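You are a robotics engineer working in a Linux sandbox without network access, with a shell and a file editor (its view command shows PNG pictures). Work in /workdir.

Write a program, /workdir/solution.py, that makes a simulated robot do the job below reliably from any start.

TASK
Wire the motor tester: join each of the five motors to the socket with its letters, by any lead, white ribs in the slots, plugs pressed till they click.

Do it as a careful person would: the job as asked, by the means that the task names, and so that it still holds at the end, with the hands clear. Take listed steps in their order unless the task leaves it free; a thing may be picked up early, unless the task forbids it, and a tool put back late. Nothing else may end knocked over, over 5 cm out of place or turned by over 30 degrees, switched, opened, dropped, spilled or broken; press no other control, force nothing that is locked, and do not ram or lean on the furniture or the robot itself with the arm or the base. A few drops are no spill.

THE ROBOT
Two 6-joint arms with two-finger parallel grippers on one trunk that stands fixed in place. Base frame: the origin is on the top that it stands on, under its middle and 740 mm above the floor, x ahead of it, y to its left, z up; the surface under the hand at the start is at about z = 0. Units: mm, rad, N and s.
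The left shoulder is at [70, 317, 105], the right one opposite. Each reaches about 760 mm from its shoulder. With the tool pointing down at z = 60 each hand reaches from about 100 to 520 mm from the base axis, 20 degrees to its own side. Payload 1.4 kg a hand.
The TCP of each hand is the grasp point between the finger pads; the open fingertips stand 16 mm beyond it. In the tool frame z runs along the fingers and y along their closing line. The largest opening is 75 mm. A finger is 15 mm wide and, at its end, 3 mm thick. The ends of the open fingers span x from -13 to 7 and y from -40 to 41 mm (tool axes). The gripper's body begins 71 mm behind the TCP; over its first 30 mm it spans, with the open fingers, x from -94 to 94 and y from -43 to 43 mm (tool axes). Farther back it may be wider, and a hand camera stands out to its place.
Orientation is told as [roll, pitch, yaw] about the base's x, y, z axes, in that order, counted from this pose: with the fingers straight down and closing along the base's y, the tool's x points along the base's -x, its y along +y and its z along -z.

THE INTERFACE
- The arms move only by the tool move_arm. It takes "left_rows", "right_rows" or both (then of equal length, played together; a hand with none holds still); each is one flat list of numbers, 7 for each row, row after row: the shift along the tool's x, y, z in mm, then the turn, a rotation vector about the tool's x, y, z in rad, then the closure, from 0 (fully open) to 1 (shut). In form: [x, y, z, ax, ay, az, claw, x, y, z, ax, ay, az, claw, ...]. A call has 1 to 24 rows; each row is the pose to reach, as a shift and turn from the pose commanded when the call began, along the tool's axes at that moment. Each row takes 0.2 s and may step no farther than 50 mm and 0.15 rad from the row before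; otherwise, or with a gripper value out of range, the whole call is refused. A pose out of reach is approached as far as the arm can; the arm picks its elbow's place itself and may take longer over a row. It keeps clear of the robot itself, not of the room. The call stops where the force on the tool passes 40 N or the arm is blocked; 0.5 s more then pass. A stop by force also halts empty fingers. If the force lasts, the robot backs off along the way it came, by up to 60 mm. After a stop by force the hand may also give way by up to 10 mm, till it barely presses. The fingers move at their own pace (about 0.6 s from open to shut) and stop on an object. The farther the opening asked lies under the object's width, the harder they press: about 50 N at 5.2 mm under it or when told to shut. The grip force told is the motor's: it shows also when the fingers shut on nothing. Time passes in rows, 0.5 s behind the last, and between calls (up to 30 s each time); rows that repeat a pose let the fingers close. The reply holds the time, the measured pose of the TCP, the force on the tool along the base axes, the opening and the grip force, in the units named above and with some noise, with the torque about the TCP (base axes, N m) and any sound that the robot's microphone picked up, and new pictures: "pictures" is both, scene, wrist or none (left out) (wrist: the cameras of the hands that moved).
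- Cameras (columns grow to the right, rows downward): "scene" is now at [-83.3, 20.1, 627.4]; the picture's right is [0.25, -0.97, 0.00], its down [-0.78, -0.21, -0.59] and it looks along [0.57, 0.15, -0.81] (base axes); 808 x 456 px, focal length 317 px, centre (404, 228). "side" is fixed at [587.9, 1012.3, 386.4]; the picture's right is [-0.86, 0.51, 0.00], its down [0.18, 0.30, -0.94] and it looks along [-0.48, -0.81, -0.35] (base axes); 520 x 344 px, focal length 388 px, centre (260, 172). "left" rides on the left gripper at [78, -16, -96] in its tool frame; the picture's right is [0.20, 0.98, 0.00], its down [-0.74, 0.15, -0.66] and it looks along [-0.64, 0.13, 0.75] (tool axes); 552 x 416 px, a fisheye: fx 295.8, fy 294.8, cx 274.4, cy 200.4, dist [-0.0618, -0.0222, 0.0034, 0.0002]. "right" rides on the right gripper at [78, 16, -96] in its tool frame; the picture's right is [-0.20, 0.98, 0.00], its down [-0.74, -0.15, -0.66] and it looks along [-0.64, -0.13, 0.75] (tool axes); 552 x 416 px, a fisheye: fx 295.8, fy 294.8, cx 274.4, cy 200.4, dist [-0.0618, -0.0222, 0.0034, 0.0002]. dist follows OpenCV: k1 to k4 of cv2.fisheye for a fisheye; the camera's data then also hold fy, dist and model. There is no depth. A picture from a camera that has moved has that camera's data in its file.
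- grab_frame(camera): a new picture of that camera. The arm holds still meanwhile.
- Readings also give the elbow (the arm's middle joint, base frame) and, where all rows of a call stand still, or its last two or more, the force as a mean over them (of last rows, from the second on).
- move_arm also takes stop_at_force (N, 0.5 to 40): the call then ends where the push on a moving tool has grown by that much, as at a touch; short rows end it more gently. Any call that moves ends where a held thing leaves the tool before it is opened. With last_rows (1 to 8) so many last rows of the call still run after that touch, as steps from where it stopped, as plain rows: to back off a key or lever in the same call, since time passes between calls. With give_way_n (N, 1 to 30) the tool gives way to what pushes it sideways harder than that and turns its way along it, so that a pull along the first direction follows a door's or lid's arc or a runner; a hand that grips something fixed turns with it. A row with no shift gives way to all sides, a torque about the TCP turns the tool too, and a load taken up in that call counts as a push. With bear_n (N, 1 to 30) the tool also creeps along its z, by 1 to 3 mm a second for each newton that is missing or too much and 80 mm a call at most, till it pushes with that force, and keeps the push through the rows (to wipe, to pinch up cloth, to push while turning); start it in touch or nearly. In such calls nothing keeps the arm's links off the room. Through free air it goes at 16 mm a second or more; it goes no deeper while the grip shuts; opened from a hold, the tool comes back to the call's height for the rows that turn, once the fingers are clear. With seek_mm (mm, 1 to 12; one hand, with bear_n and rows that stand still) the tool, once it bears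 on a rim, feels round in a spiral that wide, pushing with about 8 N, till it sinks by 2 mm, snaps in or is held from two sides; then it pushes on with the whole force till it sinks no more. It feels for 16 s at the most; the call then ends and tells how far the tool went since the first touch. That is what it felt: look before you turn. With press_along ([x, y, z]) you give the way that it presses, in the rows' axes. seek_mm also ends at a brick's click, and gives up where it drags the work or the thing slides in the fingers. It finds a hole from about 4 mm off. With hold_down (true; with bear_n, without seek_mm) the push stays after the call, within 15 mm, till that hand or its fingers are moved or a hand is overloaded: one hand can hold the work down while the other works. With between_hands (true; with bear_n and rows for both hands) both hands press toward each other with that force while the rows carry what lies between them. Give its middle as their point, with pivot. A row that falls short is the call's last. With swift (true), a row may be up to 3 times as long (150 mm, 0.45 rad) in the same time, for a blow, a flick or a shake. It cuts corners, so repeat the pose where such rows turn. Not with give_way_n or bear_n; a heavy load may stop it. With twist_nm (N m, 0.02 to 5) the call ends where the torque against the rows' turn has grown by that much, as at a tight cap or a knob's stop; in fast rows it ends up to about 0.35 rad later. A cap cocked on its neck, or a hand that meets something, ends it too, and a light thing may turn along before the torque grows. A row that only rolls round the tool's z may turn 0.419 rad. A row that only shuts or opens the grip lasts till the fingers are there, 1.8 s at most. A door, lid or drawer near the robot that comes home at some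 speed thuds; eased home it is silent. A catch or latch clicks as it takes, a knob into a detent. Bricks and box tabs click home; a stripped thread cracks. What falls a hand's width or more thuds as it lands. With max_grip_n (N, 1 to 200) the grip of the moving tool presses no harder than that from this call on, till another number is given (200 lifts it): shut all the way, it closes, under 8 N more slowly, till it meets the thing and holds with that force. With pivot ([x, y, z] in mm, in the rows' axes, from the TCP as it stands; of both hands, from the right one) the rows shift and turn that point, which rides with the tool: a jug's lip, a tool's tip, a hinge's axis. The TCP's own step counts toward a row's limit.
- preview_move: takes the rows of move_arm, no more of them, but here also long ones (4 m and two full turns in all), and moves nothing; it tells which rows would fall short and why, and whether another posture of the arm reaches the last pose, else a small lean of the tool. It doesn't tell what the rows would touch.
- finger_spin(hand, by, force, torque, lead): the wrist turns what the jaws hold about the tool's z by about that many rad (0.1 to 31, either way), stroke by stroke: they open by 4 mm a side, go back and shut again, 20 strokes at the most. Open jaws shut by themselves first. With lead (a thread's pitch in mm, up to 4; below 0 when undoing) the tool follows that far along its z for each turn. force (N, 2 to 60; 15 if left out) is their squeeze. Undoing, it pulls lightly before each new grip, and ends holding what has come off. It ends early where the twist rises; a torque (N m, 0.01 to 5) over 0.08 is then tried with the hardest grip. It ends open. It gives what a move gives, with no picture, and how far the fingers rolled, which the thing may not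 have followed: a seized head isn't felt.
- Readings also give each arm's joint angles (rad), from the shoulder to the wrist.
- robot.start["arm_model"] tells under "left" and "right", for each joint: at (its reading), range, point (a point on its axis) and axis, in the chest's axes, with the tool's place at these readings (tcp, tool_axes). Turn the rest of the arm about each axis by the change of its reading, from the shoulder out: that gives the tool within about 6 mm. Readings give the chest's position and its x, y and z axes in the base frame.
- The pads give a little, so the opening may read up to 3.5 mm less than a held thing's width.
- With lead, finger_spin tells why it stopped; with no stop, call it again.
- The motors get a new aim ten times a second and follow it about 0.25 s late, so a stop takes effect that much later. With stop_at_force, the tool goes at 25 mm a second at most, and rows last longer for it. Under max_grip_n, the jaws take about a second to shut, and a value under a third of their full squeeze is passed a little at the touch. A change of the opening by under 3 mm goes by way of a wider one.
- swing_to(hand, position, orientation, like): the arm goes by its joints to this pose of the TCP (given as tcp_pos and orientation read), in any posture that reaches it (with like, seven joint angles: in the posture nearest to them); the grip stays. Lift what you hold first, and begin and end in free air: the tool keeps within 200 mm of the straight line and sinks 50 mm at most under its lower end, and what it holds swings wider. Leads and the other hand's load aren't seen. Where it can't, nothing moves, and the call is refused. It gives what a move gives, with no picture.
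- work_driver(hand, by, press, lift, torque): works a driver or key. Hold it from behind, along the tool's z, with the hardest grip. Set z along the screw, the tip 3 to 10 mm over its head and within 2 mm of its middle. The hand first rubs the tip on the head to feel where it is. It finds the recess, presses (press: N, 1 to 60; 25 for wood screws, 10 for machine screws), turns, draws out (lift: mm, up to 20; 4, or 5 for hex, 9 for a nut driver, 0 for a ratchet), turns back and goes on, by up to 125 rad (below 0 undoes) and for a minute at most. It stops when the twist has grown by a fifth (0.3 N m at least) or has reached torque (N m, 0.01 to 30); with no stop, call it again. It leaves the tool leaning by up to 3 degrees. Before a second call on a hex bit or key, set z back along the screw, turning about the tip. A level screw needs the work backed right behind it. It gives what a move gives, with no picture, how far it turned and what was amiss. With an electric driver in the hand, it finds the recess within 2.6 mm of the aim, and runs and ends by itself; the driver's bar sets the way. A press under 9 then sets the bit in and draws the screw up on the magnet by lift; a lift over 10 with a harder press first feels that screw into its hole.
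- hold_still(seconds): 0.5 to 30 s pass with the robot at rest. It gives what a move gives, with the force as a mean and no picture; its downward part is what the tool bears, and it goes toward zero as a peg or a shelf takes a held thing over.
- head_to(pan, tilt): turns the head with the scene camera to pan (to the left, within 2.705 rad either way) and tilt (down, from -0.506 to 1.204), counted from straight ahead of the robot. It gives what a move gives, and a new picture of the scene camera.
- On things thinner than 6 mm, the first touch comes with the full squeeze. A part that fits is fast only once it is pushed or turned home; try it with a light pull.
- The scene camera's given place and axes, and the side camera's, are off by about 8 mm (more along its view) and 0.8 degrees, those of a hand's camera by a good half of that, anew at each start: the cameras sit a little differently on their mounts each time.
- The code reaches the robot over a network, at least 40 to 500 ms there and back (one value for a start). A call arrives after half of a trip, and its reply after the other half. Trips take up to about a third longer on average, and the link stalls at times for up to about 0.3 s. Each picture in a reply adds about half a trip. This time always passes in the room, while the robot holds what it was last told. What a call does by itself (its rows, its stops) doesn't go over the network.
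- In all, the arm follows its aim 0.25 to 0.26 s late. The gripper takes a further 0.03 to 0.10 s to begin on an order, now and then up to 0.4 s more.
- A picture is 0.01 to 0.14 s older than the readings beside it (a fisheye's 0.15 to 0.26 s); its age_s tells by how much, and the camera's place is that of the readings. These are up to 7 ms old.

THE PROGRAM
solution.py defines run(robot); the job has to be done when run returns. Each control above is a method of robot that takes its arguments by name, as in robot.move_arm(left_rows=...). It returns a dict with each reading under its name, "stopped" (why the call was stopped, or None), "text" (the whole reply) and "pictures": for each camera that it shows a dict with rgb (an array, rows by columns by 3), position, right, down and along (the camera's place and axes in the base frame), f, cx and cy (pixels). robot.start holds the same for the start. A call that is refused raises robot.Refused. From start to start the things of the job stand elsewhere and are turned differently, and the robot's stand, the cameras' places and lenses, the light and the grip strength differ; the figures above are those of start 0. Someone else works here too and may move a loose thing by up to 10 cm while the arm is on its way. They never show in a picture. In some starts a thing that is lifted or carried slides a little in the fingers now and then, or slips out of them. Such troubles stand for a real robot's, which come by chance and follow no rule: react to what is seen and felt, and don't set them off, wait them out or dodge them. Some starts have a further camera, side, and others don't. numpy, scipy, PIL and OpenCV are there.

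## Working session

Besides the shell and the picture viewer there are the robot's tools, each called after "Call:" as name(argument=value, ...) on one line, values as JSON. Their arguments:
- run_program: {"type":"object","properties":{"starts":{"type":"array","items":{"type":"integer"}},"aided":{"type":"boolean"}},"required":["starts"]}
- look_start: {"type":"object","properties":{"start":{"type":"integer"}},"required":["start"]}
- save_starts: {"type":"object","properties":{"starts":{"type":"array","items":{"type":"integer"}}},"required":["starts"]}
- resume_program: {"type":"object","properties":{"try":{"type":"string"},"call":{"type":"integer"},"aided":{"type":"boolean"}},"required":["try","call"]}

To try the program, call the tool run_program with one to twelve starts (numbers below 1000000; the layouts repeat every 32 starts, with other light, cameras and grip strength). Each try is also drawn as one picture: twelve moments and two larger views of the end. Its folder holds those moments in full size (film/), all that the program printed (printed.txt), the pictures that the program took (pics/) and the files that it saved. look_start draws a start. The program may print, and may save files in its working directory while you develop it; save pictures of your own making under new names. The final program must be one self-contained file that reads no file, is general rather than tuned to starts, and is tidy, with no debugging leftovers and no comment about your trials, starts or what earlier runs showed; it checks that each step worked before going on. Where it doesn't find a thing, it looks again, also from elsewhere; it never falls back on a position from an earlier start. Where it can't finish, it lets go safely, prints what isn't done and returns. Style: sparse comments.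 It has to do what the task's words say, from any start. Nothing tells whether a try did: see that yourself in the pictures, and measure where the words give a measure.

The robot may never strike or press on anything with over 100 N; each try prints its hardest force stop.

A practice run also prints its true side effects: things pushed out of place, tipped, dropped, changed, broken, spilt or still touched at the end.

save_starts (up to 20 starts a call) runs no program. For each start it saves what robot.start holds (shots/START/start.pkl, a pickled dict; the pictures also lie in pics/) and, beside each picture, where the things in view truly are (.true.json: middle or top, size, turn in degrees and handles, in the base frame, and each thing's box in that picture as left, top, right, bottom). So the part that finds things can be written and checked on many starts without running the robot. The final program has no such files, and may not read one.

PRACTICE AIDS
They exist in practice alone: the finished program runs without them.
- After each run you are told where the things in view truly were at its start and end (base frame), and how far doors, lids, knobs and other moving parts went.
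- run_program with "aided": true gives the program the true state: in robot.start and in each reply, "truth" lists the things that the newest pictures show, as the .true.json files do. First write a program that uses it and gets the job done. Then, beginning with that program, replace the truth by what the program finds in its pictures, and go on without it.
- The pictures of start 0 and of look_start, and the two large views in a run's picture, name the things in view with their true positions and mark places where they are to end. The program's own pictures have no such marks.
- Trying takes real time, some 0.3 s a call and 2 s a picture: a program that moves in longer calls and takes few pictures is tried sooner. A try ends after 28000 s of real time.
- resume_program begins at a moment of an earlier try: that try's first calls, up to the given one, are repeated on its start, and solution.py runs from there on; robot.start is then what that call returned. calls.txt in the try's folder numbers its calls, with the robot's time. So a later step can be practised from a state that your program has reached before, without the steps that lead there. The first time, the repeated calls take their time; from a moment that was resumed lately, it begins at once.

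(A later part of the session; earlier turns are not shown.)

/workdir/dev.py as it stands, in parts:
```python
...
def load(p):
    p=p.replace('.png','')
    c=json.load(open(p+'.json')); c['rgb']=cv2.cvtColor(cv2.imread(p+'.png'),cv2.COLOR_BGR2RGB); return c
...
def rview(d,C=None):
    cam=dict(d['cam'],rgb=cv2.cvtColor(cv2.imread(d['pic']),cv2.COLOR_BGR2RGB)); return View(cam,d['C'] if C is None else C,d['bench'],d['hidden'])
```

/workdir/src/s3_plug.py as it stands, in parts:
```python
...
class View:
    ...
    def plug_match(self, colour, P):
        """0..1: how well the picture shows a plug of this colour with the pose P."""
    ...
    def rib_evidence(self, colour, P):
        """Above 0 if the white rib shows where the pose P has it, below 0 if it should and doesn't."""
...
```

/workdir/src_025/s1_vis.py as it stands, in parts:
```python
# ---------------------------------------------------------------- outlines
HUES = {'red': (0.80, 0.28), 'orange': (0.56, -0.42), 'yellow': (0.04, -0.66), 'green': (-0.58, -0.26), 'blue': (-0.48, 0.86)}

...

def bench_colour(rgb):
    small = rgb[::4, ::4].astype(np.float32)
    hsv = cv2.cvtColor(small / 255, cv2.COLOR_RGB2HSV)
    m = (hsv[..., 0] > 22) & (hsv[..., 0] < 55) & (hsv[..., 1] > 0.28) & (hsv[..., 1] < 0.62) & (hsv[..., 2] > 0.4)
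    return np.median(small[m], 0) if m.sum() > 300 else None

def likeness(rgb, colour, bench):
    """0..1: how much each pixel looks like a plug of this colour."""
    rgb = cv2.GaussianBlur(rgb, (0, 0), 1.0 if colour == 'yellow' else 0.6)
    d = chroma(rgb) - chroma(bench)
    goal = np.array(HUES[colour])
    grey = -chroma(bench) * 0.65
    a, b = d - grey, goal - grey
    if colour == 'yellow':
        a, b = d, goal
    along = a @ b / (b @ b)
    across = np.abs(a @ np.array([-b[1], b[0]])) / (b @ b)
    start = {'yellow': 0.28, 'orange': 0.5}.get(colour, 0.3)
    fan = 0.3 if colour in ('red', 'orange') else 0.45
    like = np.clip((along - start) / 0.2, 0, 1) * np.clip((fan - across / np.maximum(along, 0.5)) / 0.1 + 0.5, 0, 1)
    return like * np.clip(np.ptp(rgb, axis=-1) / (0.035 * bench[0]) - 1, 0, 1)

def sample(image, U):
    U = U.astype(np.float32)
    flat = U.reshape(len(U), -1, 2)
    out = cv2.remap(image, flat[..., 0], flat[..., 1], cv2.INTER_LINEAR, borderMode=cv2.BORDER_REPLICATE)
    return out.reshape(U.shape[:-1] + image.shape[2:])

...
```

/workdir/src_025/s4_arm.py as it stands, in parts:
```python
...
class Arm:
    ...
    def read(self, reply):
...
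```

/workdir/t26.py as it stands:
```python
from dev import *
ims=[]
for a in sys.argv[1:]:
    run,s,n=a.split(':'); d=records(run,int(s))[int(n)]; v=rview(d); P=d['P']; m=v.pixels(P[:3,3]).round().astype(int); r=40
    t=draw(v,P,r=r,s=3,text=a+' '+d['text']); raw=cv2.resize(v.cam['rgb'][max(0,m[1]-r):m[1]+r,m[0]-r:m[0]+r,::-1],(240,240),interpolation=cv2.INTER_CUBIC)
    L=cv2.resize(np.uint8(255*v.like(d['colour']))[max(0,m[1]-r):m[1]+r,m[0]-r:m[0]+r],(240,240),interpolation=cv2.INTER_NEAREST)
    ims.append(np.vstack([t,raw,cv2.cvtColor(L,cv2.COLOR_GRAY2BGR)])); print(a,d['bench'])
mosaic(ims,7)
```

View /workdir/v/a.png

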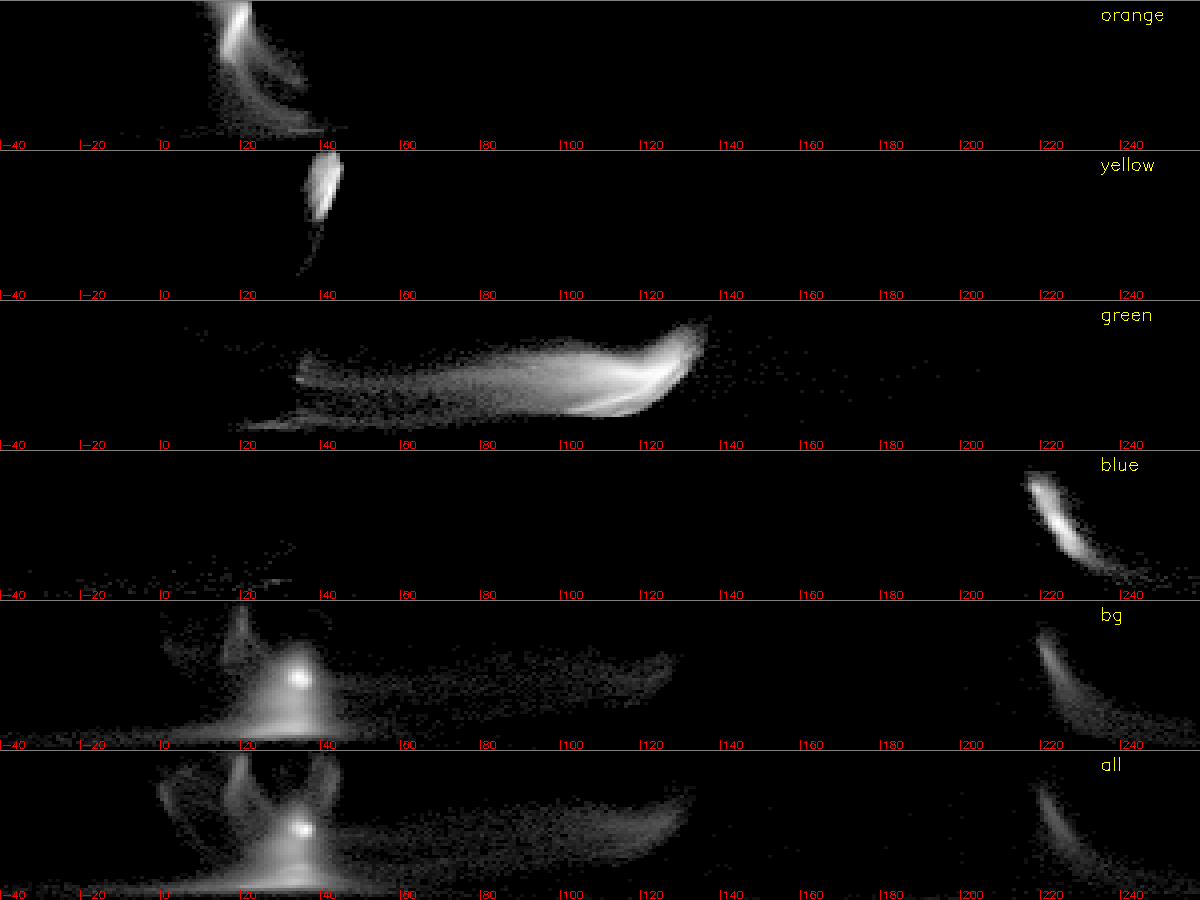

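```bash
cd /workdir && python3 - <<'E'
p='src/s1_vis.py'; s=open(p).read()
a=s.index('HUES = {'); b=s.index('def bench_colour(')
s=s[:a]+'''# Hue, its tolerance and the least saturation of each plug, in a picture balanced so that the bench has its usual colour.
HUES = {'red': (-1, 11, 0.33), 'orange': (18, 7.5, 0.42), 'yellow': (43, 5.5, 0.54), 'green': (115, 50, 0.2), 'blue': (230, 35, 0.15)}
BENCH = np.array([180.0, 147, 98])


'''+s[b:]
a=s.index('def likeness('); b=s.index('def sample(')
s=s[:a]+'''def likeness(rgb, colour, bench):
    """0..1: how much each pixel looks like a plug of this colour."""
    rgb = np.float32(cv2.GaussianBlur(rgb, (0, 0), 1.0 if colour == 'yellow' else 0.6) * BENCH / bench)
    hue, saturation, _ = cv2.split(cv2.cvtColor(rgb / 255, cv2.COLOR_RGB2HSV))
    middle, tolerance, least = HUES[colour]
    off = np.abs((hue - middle + 180) % 360 - 180) / tolerance
    return np.clip(3 - 2.5 * off, 0, 1) * np.clip((saturation - least) / 0.08 + 0.5, 0, 1) * np.clip(np.ptp(rgb, axis=-1) / 6.3 - 1, 0, 1)


'''+s[b:]
open(p,'w').write(s)
E
cat > t28.py <<'E'
from dev import *
import collections
recs=pickle.load(open('recs.pkl','rb')); D=collections.defaultdict(list)
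for d in recs:
    k=d['text'].split()
    if k[0].startswith('land'): continue
    v=rview(d); c=d['colour']; m=v.plug_match(c,d['P'])+0.15*v.rib_evidence(c,d['P']); D[c,k[0][:4]].append((float(k[1]),m))
for k in sorted(D): A=np.array(D[k]); print(k,len(A),'old',100*np.percentile(A[:,0],[10,50,90]),'new',100*np.percentile(A[:,1],[10,50,90]))
# sightings on the saved starts
E
python3 t28.py; python3 t26.py 027:10:0 027:10:2 027:10:4 025:9:66 027:14:1 027:14:3 027:2:3; grep -n "likeness\|chroma" src/s*.py t1*.py | cut -c1-120
```

```text
('blue', 'held') 8 old [87.2 93.5 97. ] new [73.3 88.8 93.1]
('blue', 'near') 8 old [89.7 90.5 92.3] new [89.7 90.5 92.2]
('blue', 'plug') 8 old [84.7 87.  91. ] new [85.  87.9 92.9]
('green', 'held') 193 old [64.2 88.  92.8] new [65.7 83.5 90.1]
('green', 'near') 73 old [67.4 87.  94.8] new [68.  90.  94.6]
('green', 'plug') 116 old [80. 87. 91.] new [78.9 88.9 92.4]
('green', 'seat') 54 old [62.3 73.  81. ] new [67.  80.8 86.9]
('orange', 'held') 182 old [44.1 80.  88.9] new [49.7 81.1 88. ]
('orange', 'near') 65 old [71.4 81.  90. ] new [80.7 90.6 94.3]
('orange', 'plug') 85 old [70.2 85.  89.6] new [78.  88.2 92.1]
('orange', 'seat') 24 old [62.9 68.5 76.7] new [73.4 78.4 86.2]
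('yellow', 'held') 16 old [65. 94. 96.] new [62.7 91.8 96. ]
('yellow', 'near') 16 old [86. 92. 96.] new [92.8 94.6 96.2]
('yellow', 'plug') 16 old [82.5 87.  94.5] new [83.2 90.2 95.2]
027:10:0 [186. 152. 105.]
027:10:2 [186. 152. 105.]
027:10:4 [186. 152. 105.]
025:9:66 [179. 147.  98.]
027:14:1 [172. 140.  91.]
027:14:3 [172. 140.  91.]
027:2:3 [169. 135.  87.]
src/s1_vis.py:13:def likeness(rgb, colour, bench):
src/s3_plug.py:50:            self.likes[colour] = likeness(self.image, colour, self.bench).astype(np.float32)
t1.py:12:        X=inv(C)@P0; im=c['rgb'].astype(np.float32); L=likeness(im,col,bench_colour(c['rgb'])).astype(np.float3
t1.py:21:    c=load(f'runs/007_start0/pics/{f}_left'); im=c['rgb'].astype(np.float32); L=likeness(im,'blue',np.array([19
```

View /workdir/v/a.png

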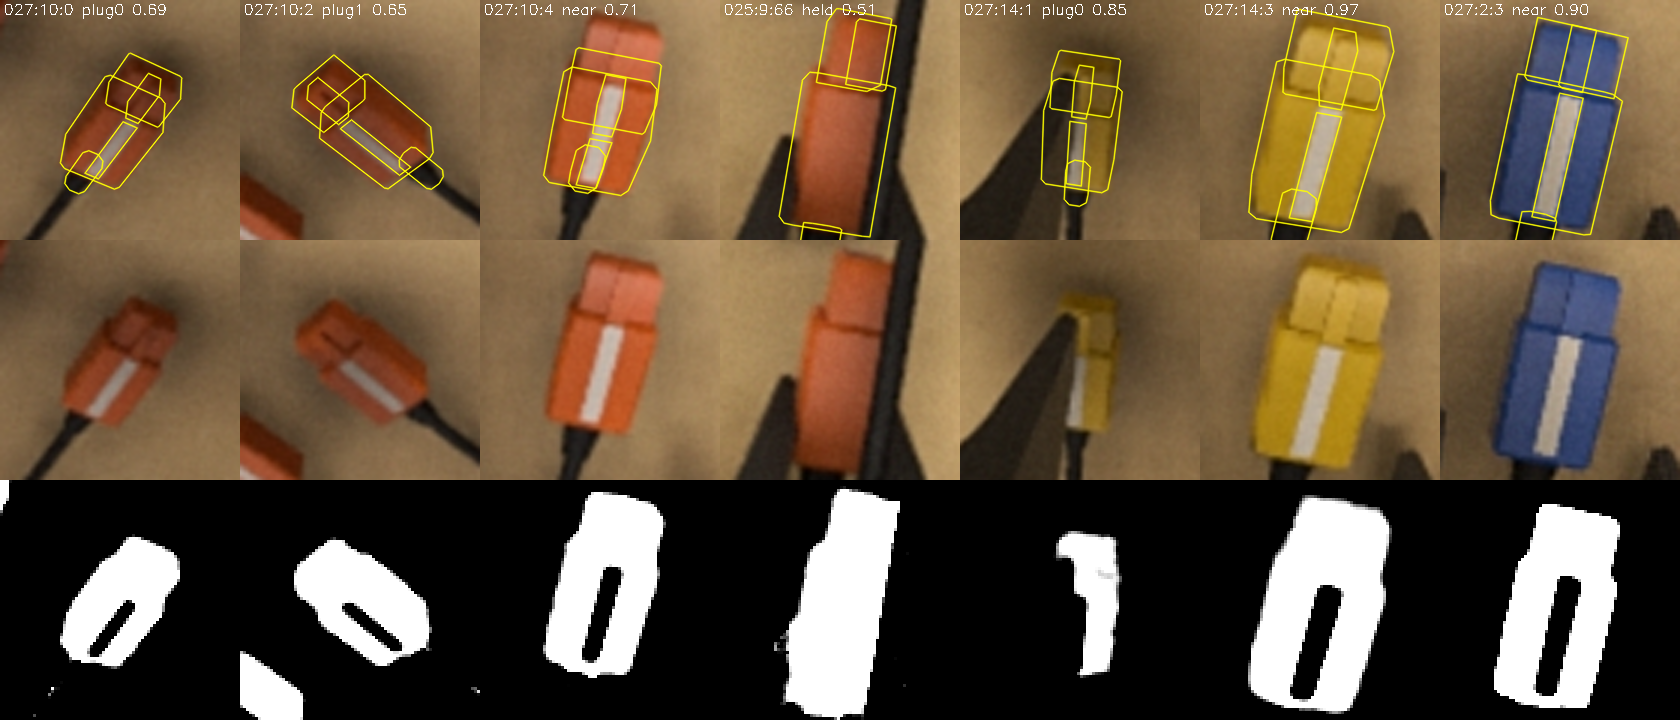

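```bash
cd /workdir && wc -l src/*.py && cat b.sh && cat src/s0_geo.py src/s1_vis.py
```

```text
    46 src/arm0.py
    33 src/base0.py
   181 src/board.py
    38 src/dbg.py
    40 src/exp0.py
    52 src/geo.py
     2 src/k0.py
   114 src/s0_geo.py
    85 src/s1_vis.py
   147 src/s2_board.py
   266 src/s3_plug.py
   250 src/s4_arm.py
   190 src/s5_plan.py
   524 src/s6_job.py
   104 src/vis.py
    22 src/x0.py
    53 src/x1.py
    26 src/x2.py
    11 src/x3.py
    41 src/x4.py
  2225 total
#!/bin/bash
# dev build: parts + debug helpers + stdin
cd /workdir; cat src/s[0-9]*.py src/dbg.py - > solution.py
"""Wires the motor tester with the left arm.

Each plug is picked up where it lies, stood upright between the fingers against the end of the socket box,
and pressed into its socket under the hand camera. All poses are in the tester's frame (mm, rad).
"""
import cv2
import numpy as np
from scipy.optimize import linear_sum_assignment
from scipy.spatial.transform import Rotation

UP = np.array([0.0, 0.0, 1.0])
rad = np.radians
norm = np.linalg.norm


# ---------------------------------------------------------------- geometry
def rot(v):
    return cv2.Rodrigues(np.asarray(v, float))[0]


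def rotvec(R):
    return Rotation.from_matrix(R).as_rotvec()


def pose(R=None, p=(0, 0, 0)):
    M = np.eye(4)
    M[:3, 3] = p
    if R is not None:
        M[:3, :3] = R
    return M


def inv(M):
    return pose(M[:3, :3].T, -M[:3, :3].T @ M[:3, 3])


def apply(M, P):
    return np.asarray(P, float) @ M[:3, :3].T + M[:3, 3]


def twist(x):
    return pose(rot(x[3:6]), x[:3])


def untwist(M):
    return np.r_[M[:3, 3], rotvec(M[:3, :3])]


def shifted(M, d):
    return pose(M[:3, :3], M[:3, 3] + d)


def unit(v):
    return np.asarray(v, float) / (norm(v) + 1e-12)


def from_segment(p, a, b):
    return norm(p - a - np.clip((p - a) @ (b - a) / ((b - a) @ (b - a)), 0, 1) * (b - a))


def heading(angle):
    return np.array([np.cos(angle), np.sin(angle), 0.0])


def axes(x, z):
    """Rotation with this z axis and its x axis as near to x as can be."""
    z = unit(z)
    x = unit(x - (x @ z) * z)
    return np.array([x, np.cross(z, x), z]).T


def leaning(towards, lean):
    """Tool pointing down with the camera on this side; a positive lean swings the fingertips that way."""
    h = unit([towards[0], towards[1], 0.0])
    return axes(UP * np.sin(lean) + h * np.cos(lean), h * np.sin(lean) - UP * np.cos(lean))


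def camera_pose(cam):
    return pose(axes(np.array(cam['right'], float), cam['along']), cam['position'])


def project(cam, P):
    P = np.asarray(P, float)
    if 'dist' not in cam:
        return P[..., :2] / np.maximum(P[..., 2:], 1e-3) * cam['f'] + [cam['cx'], cam['cy']]
    r = np.hypot(P[..., 0], P[..., 1]) + 1e-9
    t = np.minimum(np.arctan2(r, P[..., 2]), 1.5)
    d = t * np.polyval([*cam['dist'][::-1], 1], t * t) / r
    return np.stack([cam['f'] * d * P[..., 0] + cam['cx'], cam['fy'] * d * P[..., 1] + cam['cy']], -1)


def ray(cam, U):
    U = np.asarray(U, float)
    x, y = (U[..., 0] - cam['cx']) / cam['f'], (U[..., 1] - cam['cy']) / cam.get('fy', cam['f'])
    d = np.hypot(x, y) + 1e-9
    t = np.arctan(d)
    if 'dist' in cam:
        for _ in range(10):
            t = d / np.polyval([*cam['dist'][::-1], 1], np.minimum(t * t, 2.2))
    return np.stack([np.sin(t) * x / d, np.sin(t) * y / d, np.cos(t)], -1)


def gauss_newton(residual, x, robust=0, scale=1.0, rounds=4):
    """Least squares; the first `robust` residuals get Cauchy weights. Gives x, the residuals and the weighted Jacobian."""
    x = np.array(x, float)
    for _ in range(rounds):
        r = residual(x)
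        w = np.ones(len(r))
        w[:robust] = (1 + (r[:robust] / scale) ** 2) ** -0.5
        J = np.array([(residual(x + 1e-5 * e) - r) / 1e-5 for e in np.eye(len(x))]).T * w[:, None]
        x -= np.linalg.solve(J.T @ J + 1e-9 * np.eye(len(x)), J.T @ (r * w))
    return x, residual(x), J


# ---------------------------------------------------------------- outlines
# Hue, its tolerance and the least saturation of each plug, in a picture balanced so that the bench has its usual colour.
HUES = {'red': (-1, 11, 0.33), 'orange': (18, 7.5, 0.42), 'yellow': (43, 5.5, 0.54), 'green': (115, 50, 0.2), 'blue': (230, 35, 0.15)}
BENCH = np.array([180.0, 147, 98])


def bench_colour(rgb):
    small = rgb[::4, ::4].astype(np.float32)
    hsv = cv2.cvtColor(small / 255, cv2.COLOR_RGB2HSV)
    m = (hsv[..., 0] > 22) & (hsv[..., 0] < 55) & (hsv[..., 1] > 0.28) & (hsv[..., 1] < 0.62) & (hsv[..., 2] > 0.4)
    return np.median(small[m], 0) if m.sum() > 300 else None

def likeness(rgb, colour, bench):
    """0..1: how much each pixel looks like a plug of this colour."""
    rgb = np.float32(cv2.GaussianBlur(rgb, (0, 0), 1.0 if colour == 'yellow' else 0.6) * BENCH / bench)
    hue, saturation, _ = cv2.split(cv2.cvtColor(rgb / 255, cv2.COLOR_RGB2HSV))
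    middle, tolerance, least = HUES[colour]
    off = np.abs((hue - middle + 180) % 360 - 180) / tolerance
    return np.clip(3 - 2.5 * off, 0, 1) * np.clip((saturation - least) / 0.08 + 0.5, 0, 1) * np.clip(np.ptp(rgb, axis=-1) / 6.3 - 1, 0, 1)


def sample(image, U):
    U = U.astype(np.float32)
    flat = U.reshape(len(U), -1, 2)
    out = cv2.remap(image, flat[..., 0], flat[..., 1], cv2.INTER_LINEAR, borderMode=cv2.BORDER_REPLICATE)
    return out.reshape(U.shape[:-1] + image.shape[2:])

def hull(cam, P):
    U = project(cam, P)
    i = cv2.convexHull(U.astype(np.float32), returnPoints=False).ravel()
    e = np.roll(U[i], -1, 0) - U[i]
    length = norm(e, axis=1) + 1e-9
    return i, U[i], np.c_[e[:, 1], -e[:, 0]] / length[:, None], length

def outside(h, U):
    """Signed distance in pixels from a convex outline."""
    return (U @ h[2].T - (h[1] * h[2]).sum(1)).max(-1)

def outline(cam, X, parts, hidden=(), step=2.0):
    """Points (part's frame) on the joint outline of convex parts, and their outward normals in the picture."""
    hulls = [hull(cam, apply(X, V)) for V in parts]
    points, normals = [np.zeros((0, 3))], [np.zeros((0, 2))]
    for k, (V, (i, _, n, length)) in enumerate(zip(parts, hulls)):
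        for a, b, nn, l in zip(V[i], V[np.roll(i, -1)], n, length):
            if l < 3:
                continue
            m = max(1, int((l - 2) / step))
            t = (1 + (l - 2) * (np.arange(m) + 0.5) / m) / l
            P = a + t[:, None] * (b - a)
            U = project(cam, apply(X, P))
            keep = np.ones(m, bool)
            for j, h in enumerate(hulls):
                if j != k:
                    keep &= outside(h, U + nn * 1.5) > 0.8
            for h in hidden:
                keep &= outside(h, U - nn) > 0.5
            points.append(P[keep])
            normals.append(np.tile(nn, (keep.sum(), 1)))
    return np.concatenate(points), np.concatenate(normals)

def find_edges(image, like, U, N, reach):
    """Offsets along N at which `like` falls off, refined on the colours; and the strength of each."""
    t = np.arange(-reach - 2, reach + 2.01, 0.5)
    L = sample(like, U[:, None] + t[:, None] * N[:, None])
    S = np.cumsum(np.pad(L, ((0, 0), (1, 0))), 1)
    k = np.arange(4, len(t) - 4)
    fall = ((S[:, k] - S[:, k - 4]) - (S[:, k + 5] - S[:, k + 1])) / 4
    best = np.argmax(fall - 0.15 * (t[k] / reach) ** 2, 1)
    at, strength = t[k][best], fall[np.arange(len(U)), best]
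    s = np.arange(-2, 2.01, 0.5)
    for _ in range(2):
        I = sample(image, U[:, None] + (at[:, None] + s)[..., None] * N[:, None])
        inner, outer = I[:, :2].mean(1), I[:, -2:].mean(1)
        d = inner - outer
        mix = ((I - outer[:, None]) * d[:, None]).sum(-1) / ((d * d).sum(-1)[:, None] + 1)
        at = at + np.clip(np.clip(mix[:, 1:-1], -0.1, 1.1).sum(1) * 0.5 - 1.75, -0.7, 0.7)
    return at, strength

def block(x, y, z, bevel=0.0):
    P = [[a, b, c] for c in z for a, b in
         [(x[0] + bevel, y[0]), (x[1] - bevel, y[0]), (x[1], y[0] + bevel), (x[1], y[1] - bevel),
          (x[1] - bevel, y[1]), (x[0] + bevel, y[1]), (x[0], y[1] - bevel), (x[0], y[0] + bevel)]]
    return np.array(P, float)
```

```bash
cd /workdir && cat src/s2_board.py src/s3_plug.py
```

```text
# ---------------------------------------------------------------- the tester
GLYPHS = {
    'X': (0.92, [[(0, 0), (.23, 0), (.92, 1), (.69, 1)], [(0, 1), (.23, 1), (.92, 0), (.69, 0)]]),
    'Y': (0.92, [[(0, 1), (.23, 1), (.46, .58), (.69, 1), (.92, 1), (.56, .42), (.56, 0), (.36, 0), (.36, .42)]]),
    'E': (0.80, [[(0, 0), (.8, 0), (.8, .165), (.2, .165), (.2, .425), (.74, .425), (.74, .585), (.2, .585),
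                  (.2, .835), (.78, .835), (.78, 1), (0, 1)]]),
    'Z': (0.82, [[(0, 0), (.82, 0), (.82, .165), (.24, .165), (.78, .85), (.78, 1), (.04, 1), (.04, .835),
                  (.54, .835), (0, .15)]]),
    'L': (0.76, [[(0, 0), (.76, 0), (.76, .165), (.2, .165), (.2, 1), (0, 1)]]),
    'R': (0.92, [[(0, 0), (.2, 0), (.2, .38), (.45, .38), (.68, 0), (.92, 0), (.65, .42), (.8, .52), (.86, .7),
                  (.8, .88), (.68, .97), (.5, 1), (0, 1), (0, .84), (.52, .84), (.62, .79), (.65, .69), (.62, .59),
                  (.52, .54), (.2, .54), (.2, .84), (0, .84)]])}
NAMES = ('X', 'Y', 'ZL', 'ZR', 'E')
SOCKETS = {('motor', k): np.array([55.0, 70.0 * (2 - k), 62.9]) for k in range(5)}
SOCKETS.update({('box', k): np.array([-55.0, 50.0 * (2 - k), 41.8]) for k in range(5)})
FLAT = np.array([[0, -1.0, 0], [-1.0, 0, 0]])
UPRIGHT = np.array([[0, -1.0, 0], [0, 0, -1.0]])
LABELS = {'motor': (18.2, 70, 6.2, FLAT, (30, 22), 17.5, 180, 1.5), 'box': (-84.85, 50, 30.2, FLAT, (30.4, 20.2), 16.1, 60, 2.5),
          'face': (42.7, 70, 30.1, UPRIGHT, (30, 23), 19.0, 230, 0)}
PX = 2
SOLIDS = np.array([[(-115, -180, -9), (122, 180, 6)], [(-101, -132.5, 0), (-34, 132.5, 30)]]
                  + [[(42, y - 22, 0), (85, y + 22, 52)] for y in range(-140, 141, 70)]
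                  + [[(85, y - 6, 24), (106, y + 6, 36)] for y in range(-140, 141, 70)]
                  + [[p - (6.8, 9.3, 11), p + (6.8, 9.3, 0)] for p in SOCKETS.values()], float)


def support(P, margin=0.0):
    """Height of the bench, plate, box or motor under each point."""
    over = ((P[:, None, :2] > SOLIDS[:7, 0, :2] + margin) & (P[:, None, :2] < SOLIDS[:7, 1, :2] - margin)).all(-1)
    return (over * SOLIDS[:7, 1, 2]).max(1)


def stencil(width, height, shapes):
    """Grey picture, PX pixels to the mm, of (polygon in mm, grey) shapes."""
    W, H = round(width * PX), round(height * PX)
    im = np.zeros((H * 8, W * 8), np.uint8)
    for polygon, grey in shapes:
        cv2.fillPoly(im, [np.int32(np.round(np.array(polygon) * [8 * PX, -8 * PX] + [W * 4 - 0.5, H * 4 - 0.5]))], grey)
    return cv2.GaussianBlur(cv2.resize(im, (W, H), interpolation=cv2.INTER_AREA).astype(np.float32), (0, 0), 0.8)

def oblong(w, h, y=0.0): return [(-w / 2, y - h / 2), (w / 2, y - h / 2), (w / 2, y + h / 2), (-w / 2, y + h / 2)]

def label(text, w, h, size, ground, margin):
    shapes = [(oblong(99, 99), ground), (oblong(w, h), 230)]
    x = -(sum(GLYPHS[c][0] + 0.13 for c in text) - 0.13) / 2
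    for c in text:
        shapes += [((np.array(p) + [x, -0.5]) * size, 40) for p in GLYPHS[c][1]]
        x += GLYPHS[c][0] + 0.13
    return stencil(w + 2 * margin, h + 2 * margin, shapes)

def label_mark(row, k, name):
    """(place, axes, stencil, least score, weight) of a label; without a name, a blend of all that it may bear."""
    x, pitch, z, plane, (w, h), size, ground, margin = LABELS[row]
    pictures = [label(n, w, h, {'ZL': 14.7, 'ZR': 13.3}.get(n, size), ground, margin) for n in ([name] if name else NAMES)]
    return np.array([x, pitch * (2 - k), z]), plane, np.mean(pictures, 0), 0.66 if name else 0.55, 1.0 if plane is FLAT else 0.5


def landmarks(names):
    """Everything on the tester that is tracked; `names` holds the letters that are known, by socket."""
    marks = [label_mark(row, k, names.get((row, k))) for row in ('motor', 'box') for k in range(5)]
    marks += [label_mark('face', k, names['motor', k]) for k in range(5) if names]
    rim = stencil(21, 16, [(oblong(99, 99), 70), (oblong(18.6, 13.6), 220), (oblong(14, 9.4), 130), (oblong(4, 3, -5.4), 140)])
    return marks + [(p, FLAT, rim, 0.6, 0.5) for p in SOCKETS.values()]


def unwarp(cam, image, X, centre, axes, W, H, px=PX):
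    a, b = (np.arange(W) - (W - 1) / 2) / px, (np.arange(H) - (H - 1) / 2) / px
    U = project(cam, apply(X, centre + a[None, :, None] * axes[0] + b[:, None, None] * axes[1])).astype(np.float32)
    return cv2.remap(image, U[..., 0], U[..., 1], cv2.INTER_LINEAR)

def search_board(cam, marks, centre=(300.0, 270.0), span=(140, 220)):
    grey = cv2.cvtColor(cam['rgb'], cv2.COLOR_RGB2GRAY).astype(np.float32)
    best = (0.0, None)
    stencils = [cv2.GaussianBlur(cv2.resize(m[2], None, fx=0.25, fy=0.25, interpolation=cv2.INTER_AREA), (0, 0), 0.6) for m in marks[:10]]
    for yaw in np.radians(np.arange(-20, 21, 2.0)):
        B = pose(rot([0, 0, yaw]), [*centre, 0])
        votes = 0
        for m, t in zip(marks, stencils):
            seen = unwarp(cam, grey, inv(camera_pose(cam)) @ B, m[0], FLAT, span[1] + t.shape[1], span[0] + t.shape[0], 0.5)
            score = np.nan_to_num(cv2.matchTemplate(seen + 0.01, t, cv2.TM_CCOEFF_NORMED))
            votes = votes + np.maximum(cv2.dilate(score, np.ones((3, 3))) - 0.45, 0)
        _, top, _, (x, y) = cv2.minMaxLoc(cv2.GaussianBlur(votes, (0, 0), 0.8))
        if top > best[0]:
            best = top, B @ pose(p=np.array([x - span[1] / 2, y - span[0] / 2]) * 2 @ FLAT)
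    return best

def match_mark(cam, grey, X, mark, reach):
    """Score and pixel of the best match within `reach` mm of where the pose X puts the mark."""
    centre, axes, t = mark[:3]
    P = apply(X, centre)
    u, slant = project(cam, P), -(X[:3, :3] @ np.cross(axes[1], axes[0])) @ P / norm(P)
    margin = 8 - 2 * reach if reach > 4 else 8
    if slant < 0.15 or P[2] < 20 or min(*u, *(grey.shape[::-1] - u)) < margin:
        return 0.0, None
    k = int(reach * PX)
    seen = unwarp(cam, grey, X, centre, axes, t.shape[1] + 2 * k, t.shape[0] + 2 * k)
    size = norm(project(cam, apply(X, centre + axes)) - u, axis=1)
    blur = np.clip(0.7 * PX / size - 0.5, 0.01, 5)
    r = cv2.matchTemplate(seen + 0.01, cv2.GaussianBlur(t, (0, 0), blur[0], sigmaY=blur[1]), cv2.TM_CCOEFF_NORMED)
    _, score, _, (x, y) = cv2.minMaxLoc(np.nan_to_num(r))
    if not (0 < x < 2 * k and 0 < y < 2 * k):
        return 0.0, None
    dx = (r[y, x - 1] - r[y, x + 1]) / (2 * (r[y, x - 1] + r[y, x + 1] - 2 * score) - 1e-9)
    dy = (r[y - 1, x] - r[y + 1, x]) / (2 * (r[y - 1, x] + r[y + 1, x] - 2 * score) - 1e-9)
    return score, project(cam, apply(X, centre + np.array([x + dx - k, y + dy - k]) / PX @ axes))

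def track_board(cam, X, marks, reach, doubt):
    """The tester's pose in the camera's frame, starting from X, which may be off by `doubt` (mm, rad).

    Gives the pose, its information matrix and the number of marks that agree; None if it isn't seen.
    """
    grey = cv2.cvtColor(cam['rgb'], cv2.COLOR_RGB2GRAY).astype(np.float32)
    x, spread = np.zeros(6), np.repeat(doubt, 3)
    for r in ([reach] if reach > 5 else []) + [4, 2]:
        Y = twist(x) @ X
        found = [(m, match_mark(cam, grey, Y, m, r)) for m in (marks[:10] if r > 9 else marks)]
        found = [(m[0], u, m[4] * min(1, (s - m[3]) / 0.15 + 0.3)) for m, (s, u) in found if s > m[3]]
        if len(found) < 2:
            return None
        P, U, W = (np.array(v) for v in zip(*found))
        if r > 5:
            D = U - project(cam, apply(Y, P))
            near = norm(D[:, None] - D, axis=-1) < 4 + 0.35 * r
            P, U, W = (v[near[np.argmax(near @ W)]] for v in (P, U, W))

        def residual(x):
            return np.r_[((project(cam, apply(twist(x) @ X, P)) - U) * W[:, None]).ravel() / 0.2, x / spread]
        for scale in (30, 6, 2):
            x, res, J = gauss_newton(residual, x, 2 * len(P), scale, 2)
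    agree = (norm(res[:-6].reshape(-1, 2), axis=1) * 0.2 / W < 1.0).sum()
    return (twist(x) @ X, J[:-6].T @ J[:-6], agree) if agree >= (4 if reach > 9 else 2) else None



def read_names(views):
    """The letters at each socket, from (picture, the tester's pose in it) pairs; None unless they are plain to see."""
    names = {}
    greys = [(cam, cv2.cvtColor(cam['rgb'], cv2.COLOR_RGB2GRAY).astype(np.float32), X) for cam, X in views]
    for row in ('motor', 'box'):
        marks = [label_mark(row, k, name) for k in range(5) for name in NAMES]
        scores = np.array([[match_mark(*view, m, 3)[0] for m in marks] for view in greys]).reshape(-1, 5, 5)
        order = linear_sum_assignment((scores ** 3).sum(0), maximize=True)[1]
        if not len(scores) or np.sort(scores.max(0)[range(5), order])[1] < 0.78:
            return None
        names.update({(row, k): NAMES[j] for k, j in enumerate(order)})
    return names

# ---------------------------------------------------------------- plugs and fingers
PLUG = [block((-6.3, 6.3), (-8.05, 8.05), (-16, 6), 1.25), block((-4.1, 4.1), (-6.9, 6.9), (6, 16), 0.4),
        block((0, 5.7), (-1.6, 1.6), (6, 16))]
RELIEF = block((-2.8, 2.8), (-2.8, 2.8), (-26, -16), 1.5)
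RIB = np.array([[6.35, y, z] for y in (-1.83, 1.83) for z in (-14.75, 5.2)])

def finger(width, side, sections=((16, -4.6, 2.76), (-2, -20.8, 5.9))):
    return np.array([[x, side * (width / 2 + y), z] for z, back, thick in sections for x in (6.55, back) for y in (0.1, thick)])

def finger_hulls(cam, X, width, sides=(-1, 1)):
    return [hull(cam, apply(X, finger(width, side, sections))) for side in sides
            for sections in (((16, -4.6, 2.76), (-2, -20.8, 5.9)), ((-2, -20.8, 5.9), (-55, -55, 26)))]

def fit_fingers(cam, rgb, X, width, bench):
    """Pose of the tool in the camera's frame from the outlines of the fingertips, and the share of them found."""
    image = rgb.astype(np.float32)
    dark = np.clip((0.5 - image[..., 0] / bench[0]) / 0.15 + 0.5, 0, 1).astype(np.float32)
    def edge_points(X, side):
        P, N = outline(cam, X, [finger(width, side)], step=1.5)
        return P[P[:, 2] > -1.9], N[P[:, 2] > -1.9]
    shifts = np.stack(np.meshgrid(np.arange(-28, 29.0), np.arange(-28, 29.0)), -1).reshape(-1, 1, 2)
    tips, seen = np.array([[6.5, side * (width / 2 + 1), 14] for side in (-1, 1)]), []
    for side, tip in zip((-1, 1), tips):
        P, N = edge_points(X, side)
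        U = project(cam, apply(X, P))
        score = (sample(dark, U - 1.5 * N + shifts) - sample(dark, U + 2 * N + shifts)).mean(1)
        seen.append(project(cam, apply(X, tip)) + shifts[score.argmax(), 0])
    place = lambda x: pose(rot(x[3:]), np.zeros(3)) @ X @ pose(p=x[:3])
    prior = lambda x: x * [0.05, 0.05, 0.05, 60, 60, 60]
    x = gauss_newton(lambda x: np.r_[(project(cam, apply(place(x), tips)) - seen).ravel(), prior(x) * 3], np.zeros(6), 0, 1)[0]
    for reach in (4, 2, 2):
        P, N = (np.concatenate(v) for v in zip(*[edge_points(place(x), side) for side in (-1, 1)]))
        U = project(cam, apply(place(x), P))
        at, strength = find_edges(image, dark, U, N, reach)
        k = strength > 0.5
        E = (U + at[:, None] * N)[k]
        x, r, _ = gauss_newton(lambda x: np.r_[((project(cam, apply(place(x), P[k])) - E) * N[k]).sum(1), prior(x)], x, k.sum(), 0.5)
    return place(x), (np.abs(r[:-6]) < 0.6).sum() / len(P)


class View:
    """A picture with the pose of its camera and the outlines of what hides part of it."""

    def __init__(self, cam, C, bench, hidden=()):
        self.cam, self.C, self.X, self.bench, self.hidden = cam, C, inv(C), bench, hidden
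        self.image, self.likes = cam['rgb'].astype(np.float32), {}

    def like(self, colour):
        if colour not in self.likes:
            self.likes[colour] = likeness(self.image, colour, self.bench).astype(np.float32)
        return self.likes[colour]

    def pixels(self, P):
        return project(self.cam, apply(self.X, P))

    def shows(self, p):
        """Whether the point is well within the picture and not behind a finger."""
        u = self.pixels(p)
        return norm(u - [self.cam['cx'], self.cam['cy']]) < 260 and 20 < u[1] < 290 and all(outside(h, u) > 10 for h in self.hidden)

    def patches(self, colour):
        """Where patches of this colour and of about a plug's size are, if they lie on something; the likeliest first."""
        mask = cv2.morphologyEx(np.uint8(self.like(colour) > 0.5), cv2.MORPH_OPEN, np.ones((3, 3), np.uint8))
        mask = cv2.morphologyEx(mask, cv2.MORPH_CLOSE, np.ones((9, 9), np.uint8))
        _, _, stats, centres = cv2.connectedComponentsWithStats(mask)
        found = []
        for area, centre in zip(stats[1:, cv2.CC_STAT_AREA], centres[1:]):
            eye, d = self.C[:3, 3], self.C[:3, :3] @ ray(self.cam, centre)
            if area < 25 or d[2] > -0.3:
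                continue
            line = eye + np.arange(60.0, 700, 2)[:, None] * d
            p = line[np.argmax(line[:, 2] < support(line) + 8)]
            size = area * (norm(p - eye) / self.cam['f']) ** 2
            if 80 < size < 1500:
                found.append((abs(np.log(size / 480)), p))
        return [p for _, p in sorted(found, key=lambda f: f[0])]

    def plug_edges(self, colour, P, reach):
        """Points on the plug's outline and its rib's, their normals, the pixels found for them, and which way they grow."""
        X, like, found = self.X @ P, self.like(colour), []
        facing = -X[:3, 0] @ X[:3, 3] > 0.3 * norm(X[:3, 3])
        for parts, inside, grow in [(PLUG, like, 1)] + [([RIB], 1 - like, 0)] * int(facing):
            points, N = outline(self.cam, X, parts, self.hidden)
            if len(points):
                U = project(self.cam, apply(X, points))
                at, strength = find_edges(self.image, inside, U, N, reach if grow else min(reach, 3))
                found.append(np.c_[points, N, U + at[:, None] * N, np.full(len(at), grow)][strength > 0.35])
        return np.concatenate(found + [np.zeros((0, 8))])

    def plug_match(self, colour, P):
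        """0..1: how well the picture shows a plug of this colour with the pose P."""
        X, S = self.X @ P, 3
        U = project(self.cam, apply(X, np.concatenate(PLUG + [RELIEF])))
        low, high = np.maximum(U.min(0) - 6, 0).astype(int), np.minimum(U.max(0) + 7, self.image.shape[1::-1]).astype(int)
        if (high - low).min() < 8:
            return 0.0

        def mask(outlines):
            m = np.zeros(((high - low) * S)[::-1], np.uint8)
            for U in outlines:
                cv2.fillConvexPoly(m, np.int32(((U - low + 0.5) * S - 0.5) * 16), 255, shift=4)
            return cv2.resize(m, tuple(high - low), interpolation=cv2.INTER_AREA) / 255.0
        body, rib, relief = (mask(hull(self.cam, apply(X, V))[1] for V in parts) for parts in (PLUG, [RIB], [RELIEF]))
        rib *= -X[:3, 0] @ apply(X, RIB[0]) > 0
        if X[:3, 2] @ apply(X, [0, 0, -16]) > 0:
            body *= 1 - relief
        relief *= 1 - body
        shown = 1 - mask(h[1] for h in self.hidden)
        box = slice(low[1], high[1]), slice(low[0], high[0])
        like, want = self.like(colour)[box] * shown, body * (1 - rib) * shown
        near = cv2.dilate(np.uint8(body > 0.5), np.ones((9, 9), np.uint8))
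        light = self.image[box].max(-1) / self.bench[0]
        weight = (near + 2 * cv2.dilate(rib, np.ones((3, 3)))) * np.clip(light / 0.08 - 1, 0.2, 1)
        overlap = (np.minimum(like, want) * weight).sum() / ((np.maximum(like, want) * weight).sum() + 20)
        return overlap * (0.85 + 0.15 * (((light < 0.42) * relief * shown).sum() + 2) / ((relief * shown).sum() + 4))

    def rib_evidence(self, colour, P):
        """Above 0 if the white rib shows where the pose P has it, below 0 if it should and doesn't."""
        X = self.X @ P
        facing = -X[:3, 0] @ unit(apply(X, [6.3, 0, -5]))
        U = project(self.cam, apply(X, [[[6.3, y, z] for z in np.linspace(-13, 3, 9)] for y in (0, -4.6, 4.6)]))
        shown = np.all([outside(h, U[0]) > 1 for h in self.hidden] + [np.ones(9, bool)], 0)
        if facing < 0.15 or shown.sum() < 4:
            return 0.0
        I = sample(self.image, U)[:, shown]
        pale = I.min(-1) / (I.max(-1) + 4)
        brighter = I[0].min(-1) > I[1:].min((0, 2)) + 4
        return min(1, (facing - 0.15) / 0.25) * (np.mean(np.clip((pale[0] - pale[1:].min(0)) / 0.25, 0, 1) * brighter) - 0.5)


def fit_plug(views, colour, place, x, prior, reaches=(6, 3, 2, 2)):
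    """Fit x so that a plug with the pose place(x) lies on its edges in the views. Gives x and how well it matches.

    The first view counts as exact; the others may be off by a pixel or two.
    """
    n = len(x)
    x = np.r_[x, np.zeros(2 * len(views) - 1)]

    def poses(x):
        P = place(x[:n])
        return [P] + [shifted(P, v.C[:3, :2] @ d) for v, d in zip(views[1:], x[n + 1:].reshape(-1, 2))]
    for reach in reaches:
        edges = [v.plug_edges(colour, P, reach) for v, P in zip(views, poses(x))]
        count = sum(len(e) for e in edges)
        if count < 10:
            return x[:n], 0.0

        def residual(x):
            gaps = [((v.pixels(apply(P, e[:, :3])) - e[:, 5:7]) * e[:, 3:5]).sum(1) + x[n] * e[:, 7]
                    for v, P, e in zip(views, poses(x), edges)]
            return np.concatenate(gaps + [prior(x[:n]), x[n:n + 1] * 3, x[n + 1:] * 1.5])
        x = gauss_newton(residual, x, count, 0.25 * reach, 2)[0]
    return x[:n], np.mean([v.plug_match(colour, P) + 0.15 * v.rib_evidence(colour, P) for v, P in zip(views, poses(x))])


SKIN = np.concatenate([V[:8] + t * (V[8:] - V[:8]) for V in PLUG[:2] for t in (0, 0.33, 0.67, 1)])


def height_over_support(P):
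    points = apply(P, SKIN)
    return (points[:, 2] - support(points, 2)).min()


def slid(view, P, height):
    """The pose P moved along the line of sight to this height."""
    d = P[:3, 3] - view.C[:3, 3]
    return shifted(P, d * (height - P[2, 3]) / d[2])


def refit_plug(views, colour, P, stiffness=(0.02, 0.02, 0.02, 2, 2, 2), contact=0.6, reaches=(6, 3, 2, 2), afloat=0.0):
    """The best pose near P. Pictures tell distance poorly, so the plug is drawn toward what it would lie on."""
    floor = support(apply(P, SKIN), 2) + afloat

    def prior(x):
        gap = (apply(P @ twist(x), SKIN)[:, 2] - floor).min()
        return np.r_[x * stiffness, contact * 8 * np.tanh(gap / 8) if gap > 0 else contact * gap]
    x, match = fit_plug(views, colour, lambda x: P @ twist(x), np.zeros(6), prior, reaches)
    return P @ twist(x), match


def rolled(P, angle):
    return P @ pose(rot([0, 0, angle]))


def guess_plug(view, colour, p):
    """A few poses, with different axes, that suit the patch at p."""
    guesses = [pose(rot([0, 0, yaw]) @ rot([0, dip, 0]) @ axes(UP, [1, 0, 0]) @ rot([0, 0, roll]), p)
               for yaw in rad(np.arange(0, 360, 20)) for dip in rad([0, 30, 60]) for roll in rad([0, 90])]
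    guesses = [slid(view, P, P[2, 3] - np.clip(height_over_support(P), -14, 9)) for P in guesses]
    guesses.sort(key=lambda P: -view.plug_match(colour, P))
    guesses = guesses[:6] + [P @ pose(rot([np.pi, 0, 0])) for P in guesses[:2]]
    fits = sorted((refit_plug([view], colour, P, reaches=(6, 3, 2)) for P in guesses), key=lambda f: -f[1])
    return distinct_axes(fits)


def distinct_axes(fits):
    kept = []
    for P, match in fits:
        if match > fits[0][1] - 0.12 and all(P[:3, 2] @ Q[:3, 2] < np.cos(rad(18)) for Q in kept):
            kept.append(P)
    return kept[:3]


def identify_plug(views, colour, guesses):
    """Poses near these, with any roll, and how well each matches the views; the best first."""
    fits = [refit_plug(views, colour, P, reaches=(7, 4, 2)) for P in guesses] if len(views) > 1 else [(P, 0) for P in guesses]
    fits = sorted(fits, key=lambda f: -f[1])[:2]
    fits = [refit_plug(views, colour, rolled(P, roll), reaches=(4, 2, 2))
            for k, (P, _) in enumerate(fits) for roll in rad(np.arange(0, 360, 90 if k else 45))]
    return sorted(fits, key=lambda f: -f[1])


def plain_to_see(views, colour, fits):
    """Whether the best of these fits has its rib in sight and no rival."""
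    P, match = fits[0]
    rival = max([m for Q, m in fits if norm(rotvec(P[:3, :3].T @ Q[:3, :3])) > rad(40)], default=0)
    return match > max(0.7, rival + 0.04) and max(v.rib_evidence(colour, P) for v in views) > 0.2


class Hold:
    """How a plug sits between the fingers: its middle, its swing about the closing line, and its roll in quarter turns."""
    HINGE = np.array([2.5, 0.0, -15.3])
    SLIDE = np.array([2.0, 0.0, -2.5])

    def __init__(self, middle, swing, roll):
        self.middle, self.swing, self.roll = np.array(middle, float), swing, roll
        self.pose = pose(rot([0, swing, 0]) @ rot([0, 0, roll * np.pi / 2]), middle)
        self.nose = apply(self.pose, [0, 0, 16])
        self.tip = self.middle + rot([0, swing, 0]) @ [(5.7, 6.9, 4.1, 6.9)[roll], 0, 16]
        self.width = 12.6 if roll % 2 else 16.1

    @classmethod
    def by_tail(cls, swing, roll, depth=4.0):
        """The hold from which the plug turns upright into the middle of the pads."""
        side = np.clip(swing / rad(30), -1, 1)
        return cls([2 * max(side, 0) - 1, 0, depth] - rot([0, swing, 0]) @ (cls.HINGE * [side, 0, 1]), swing, roll)

    def nearby(self, slides=(0, -4, 4), swings=(0,)):
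        """Holds into which this one may have slipped."""
        return [Hold(self.swung(self.swing + s).middle + [d, 0, 0], self.swing + s, self.roll) for d in slides for s in swings]

    def swung(self, swing):
        """The hold after a push on the nose: the plug turns about its tail, and slides a little."""
        turn = swing - self.swing
        hinge = self.middle + rot([0, self.swing, 0]) @ self.HINGE
        return Hold(hinge + rot([0, turn, 0]) @ (self.middle - hinge) + min(turn, 0) * self.SLIDE, swing, self.roll)


def fit_hold(view, colour, guesses):
    """The best hold near any of these, from a view in the tool's frame, and how well it matches.

    A plug that lies across the line of sight hardly shows its swing, so there the guess counts for more.
    """
    fits = []
    for g in guesses:
        stiffness = [0.05, 1.5, 2.0, 80 if g.swing > rad(35) else 8, 10, 10]

        def place(x):
            R = rot([0, g.swing + x[3], 0]) @ rot([x[4], 0, 0]) @ rot([0, 0, g.roll * np.pi / 2 + x[5]])
            return pose(R, (g.middle - 12 * g.pose[:3, 2]) * [1, 0, 1] + x[:3] + 12 * R[:, 2])
        x, match = fit_plug([view], colour, place, np.zeros(6), lambda x: x * stiffness)
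        swing = g.swing + x[3]
        fits.append((Hold(apply(place(x), [0, 0, 16]) - rot([0, swing, 0]) @ [0, 0, 16], swing, g.roll), match))
    return max(fits, key=lambda f: f[1])
```

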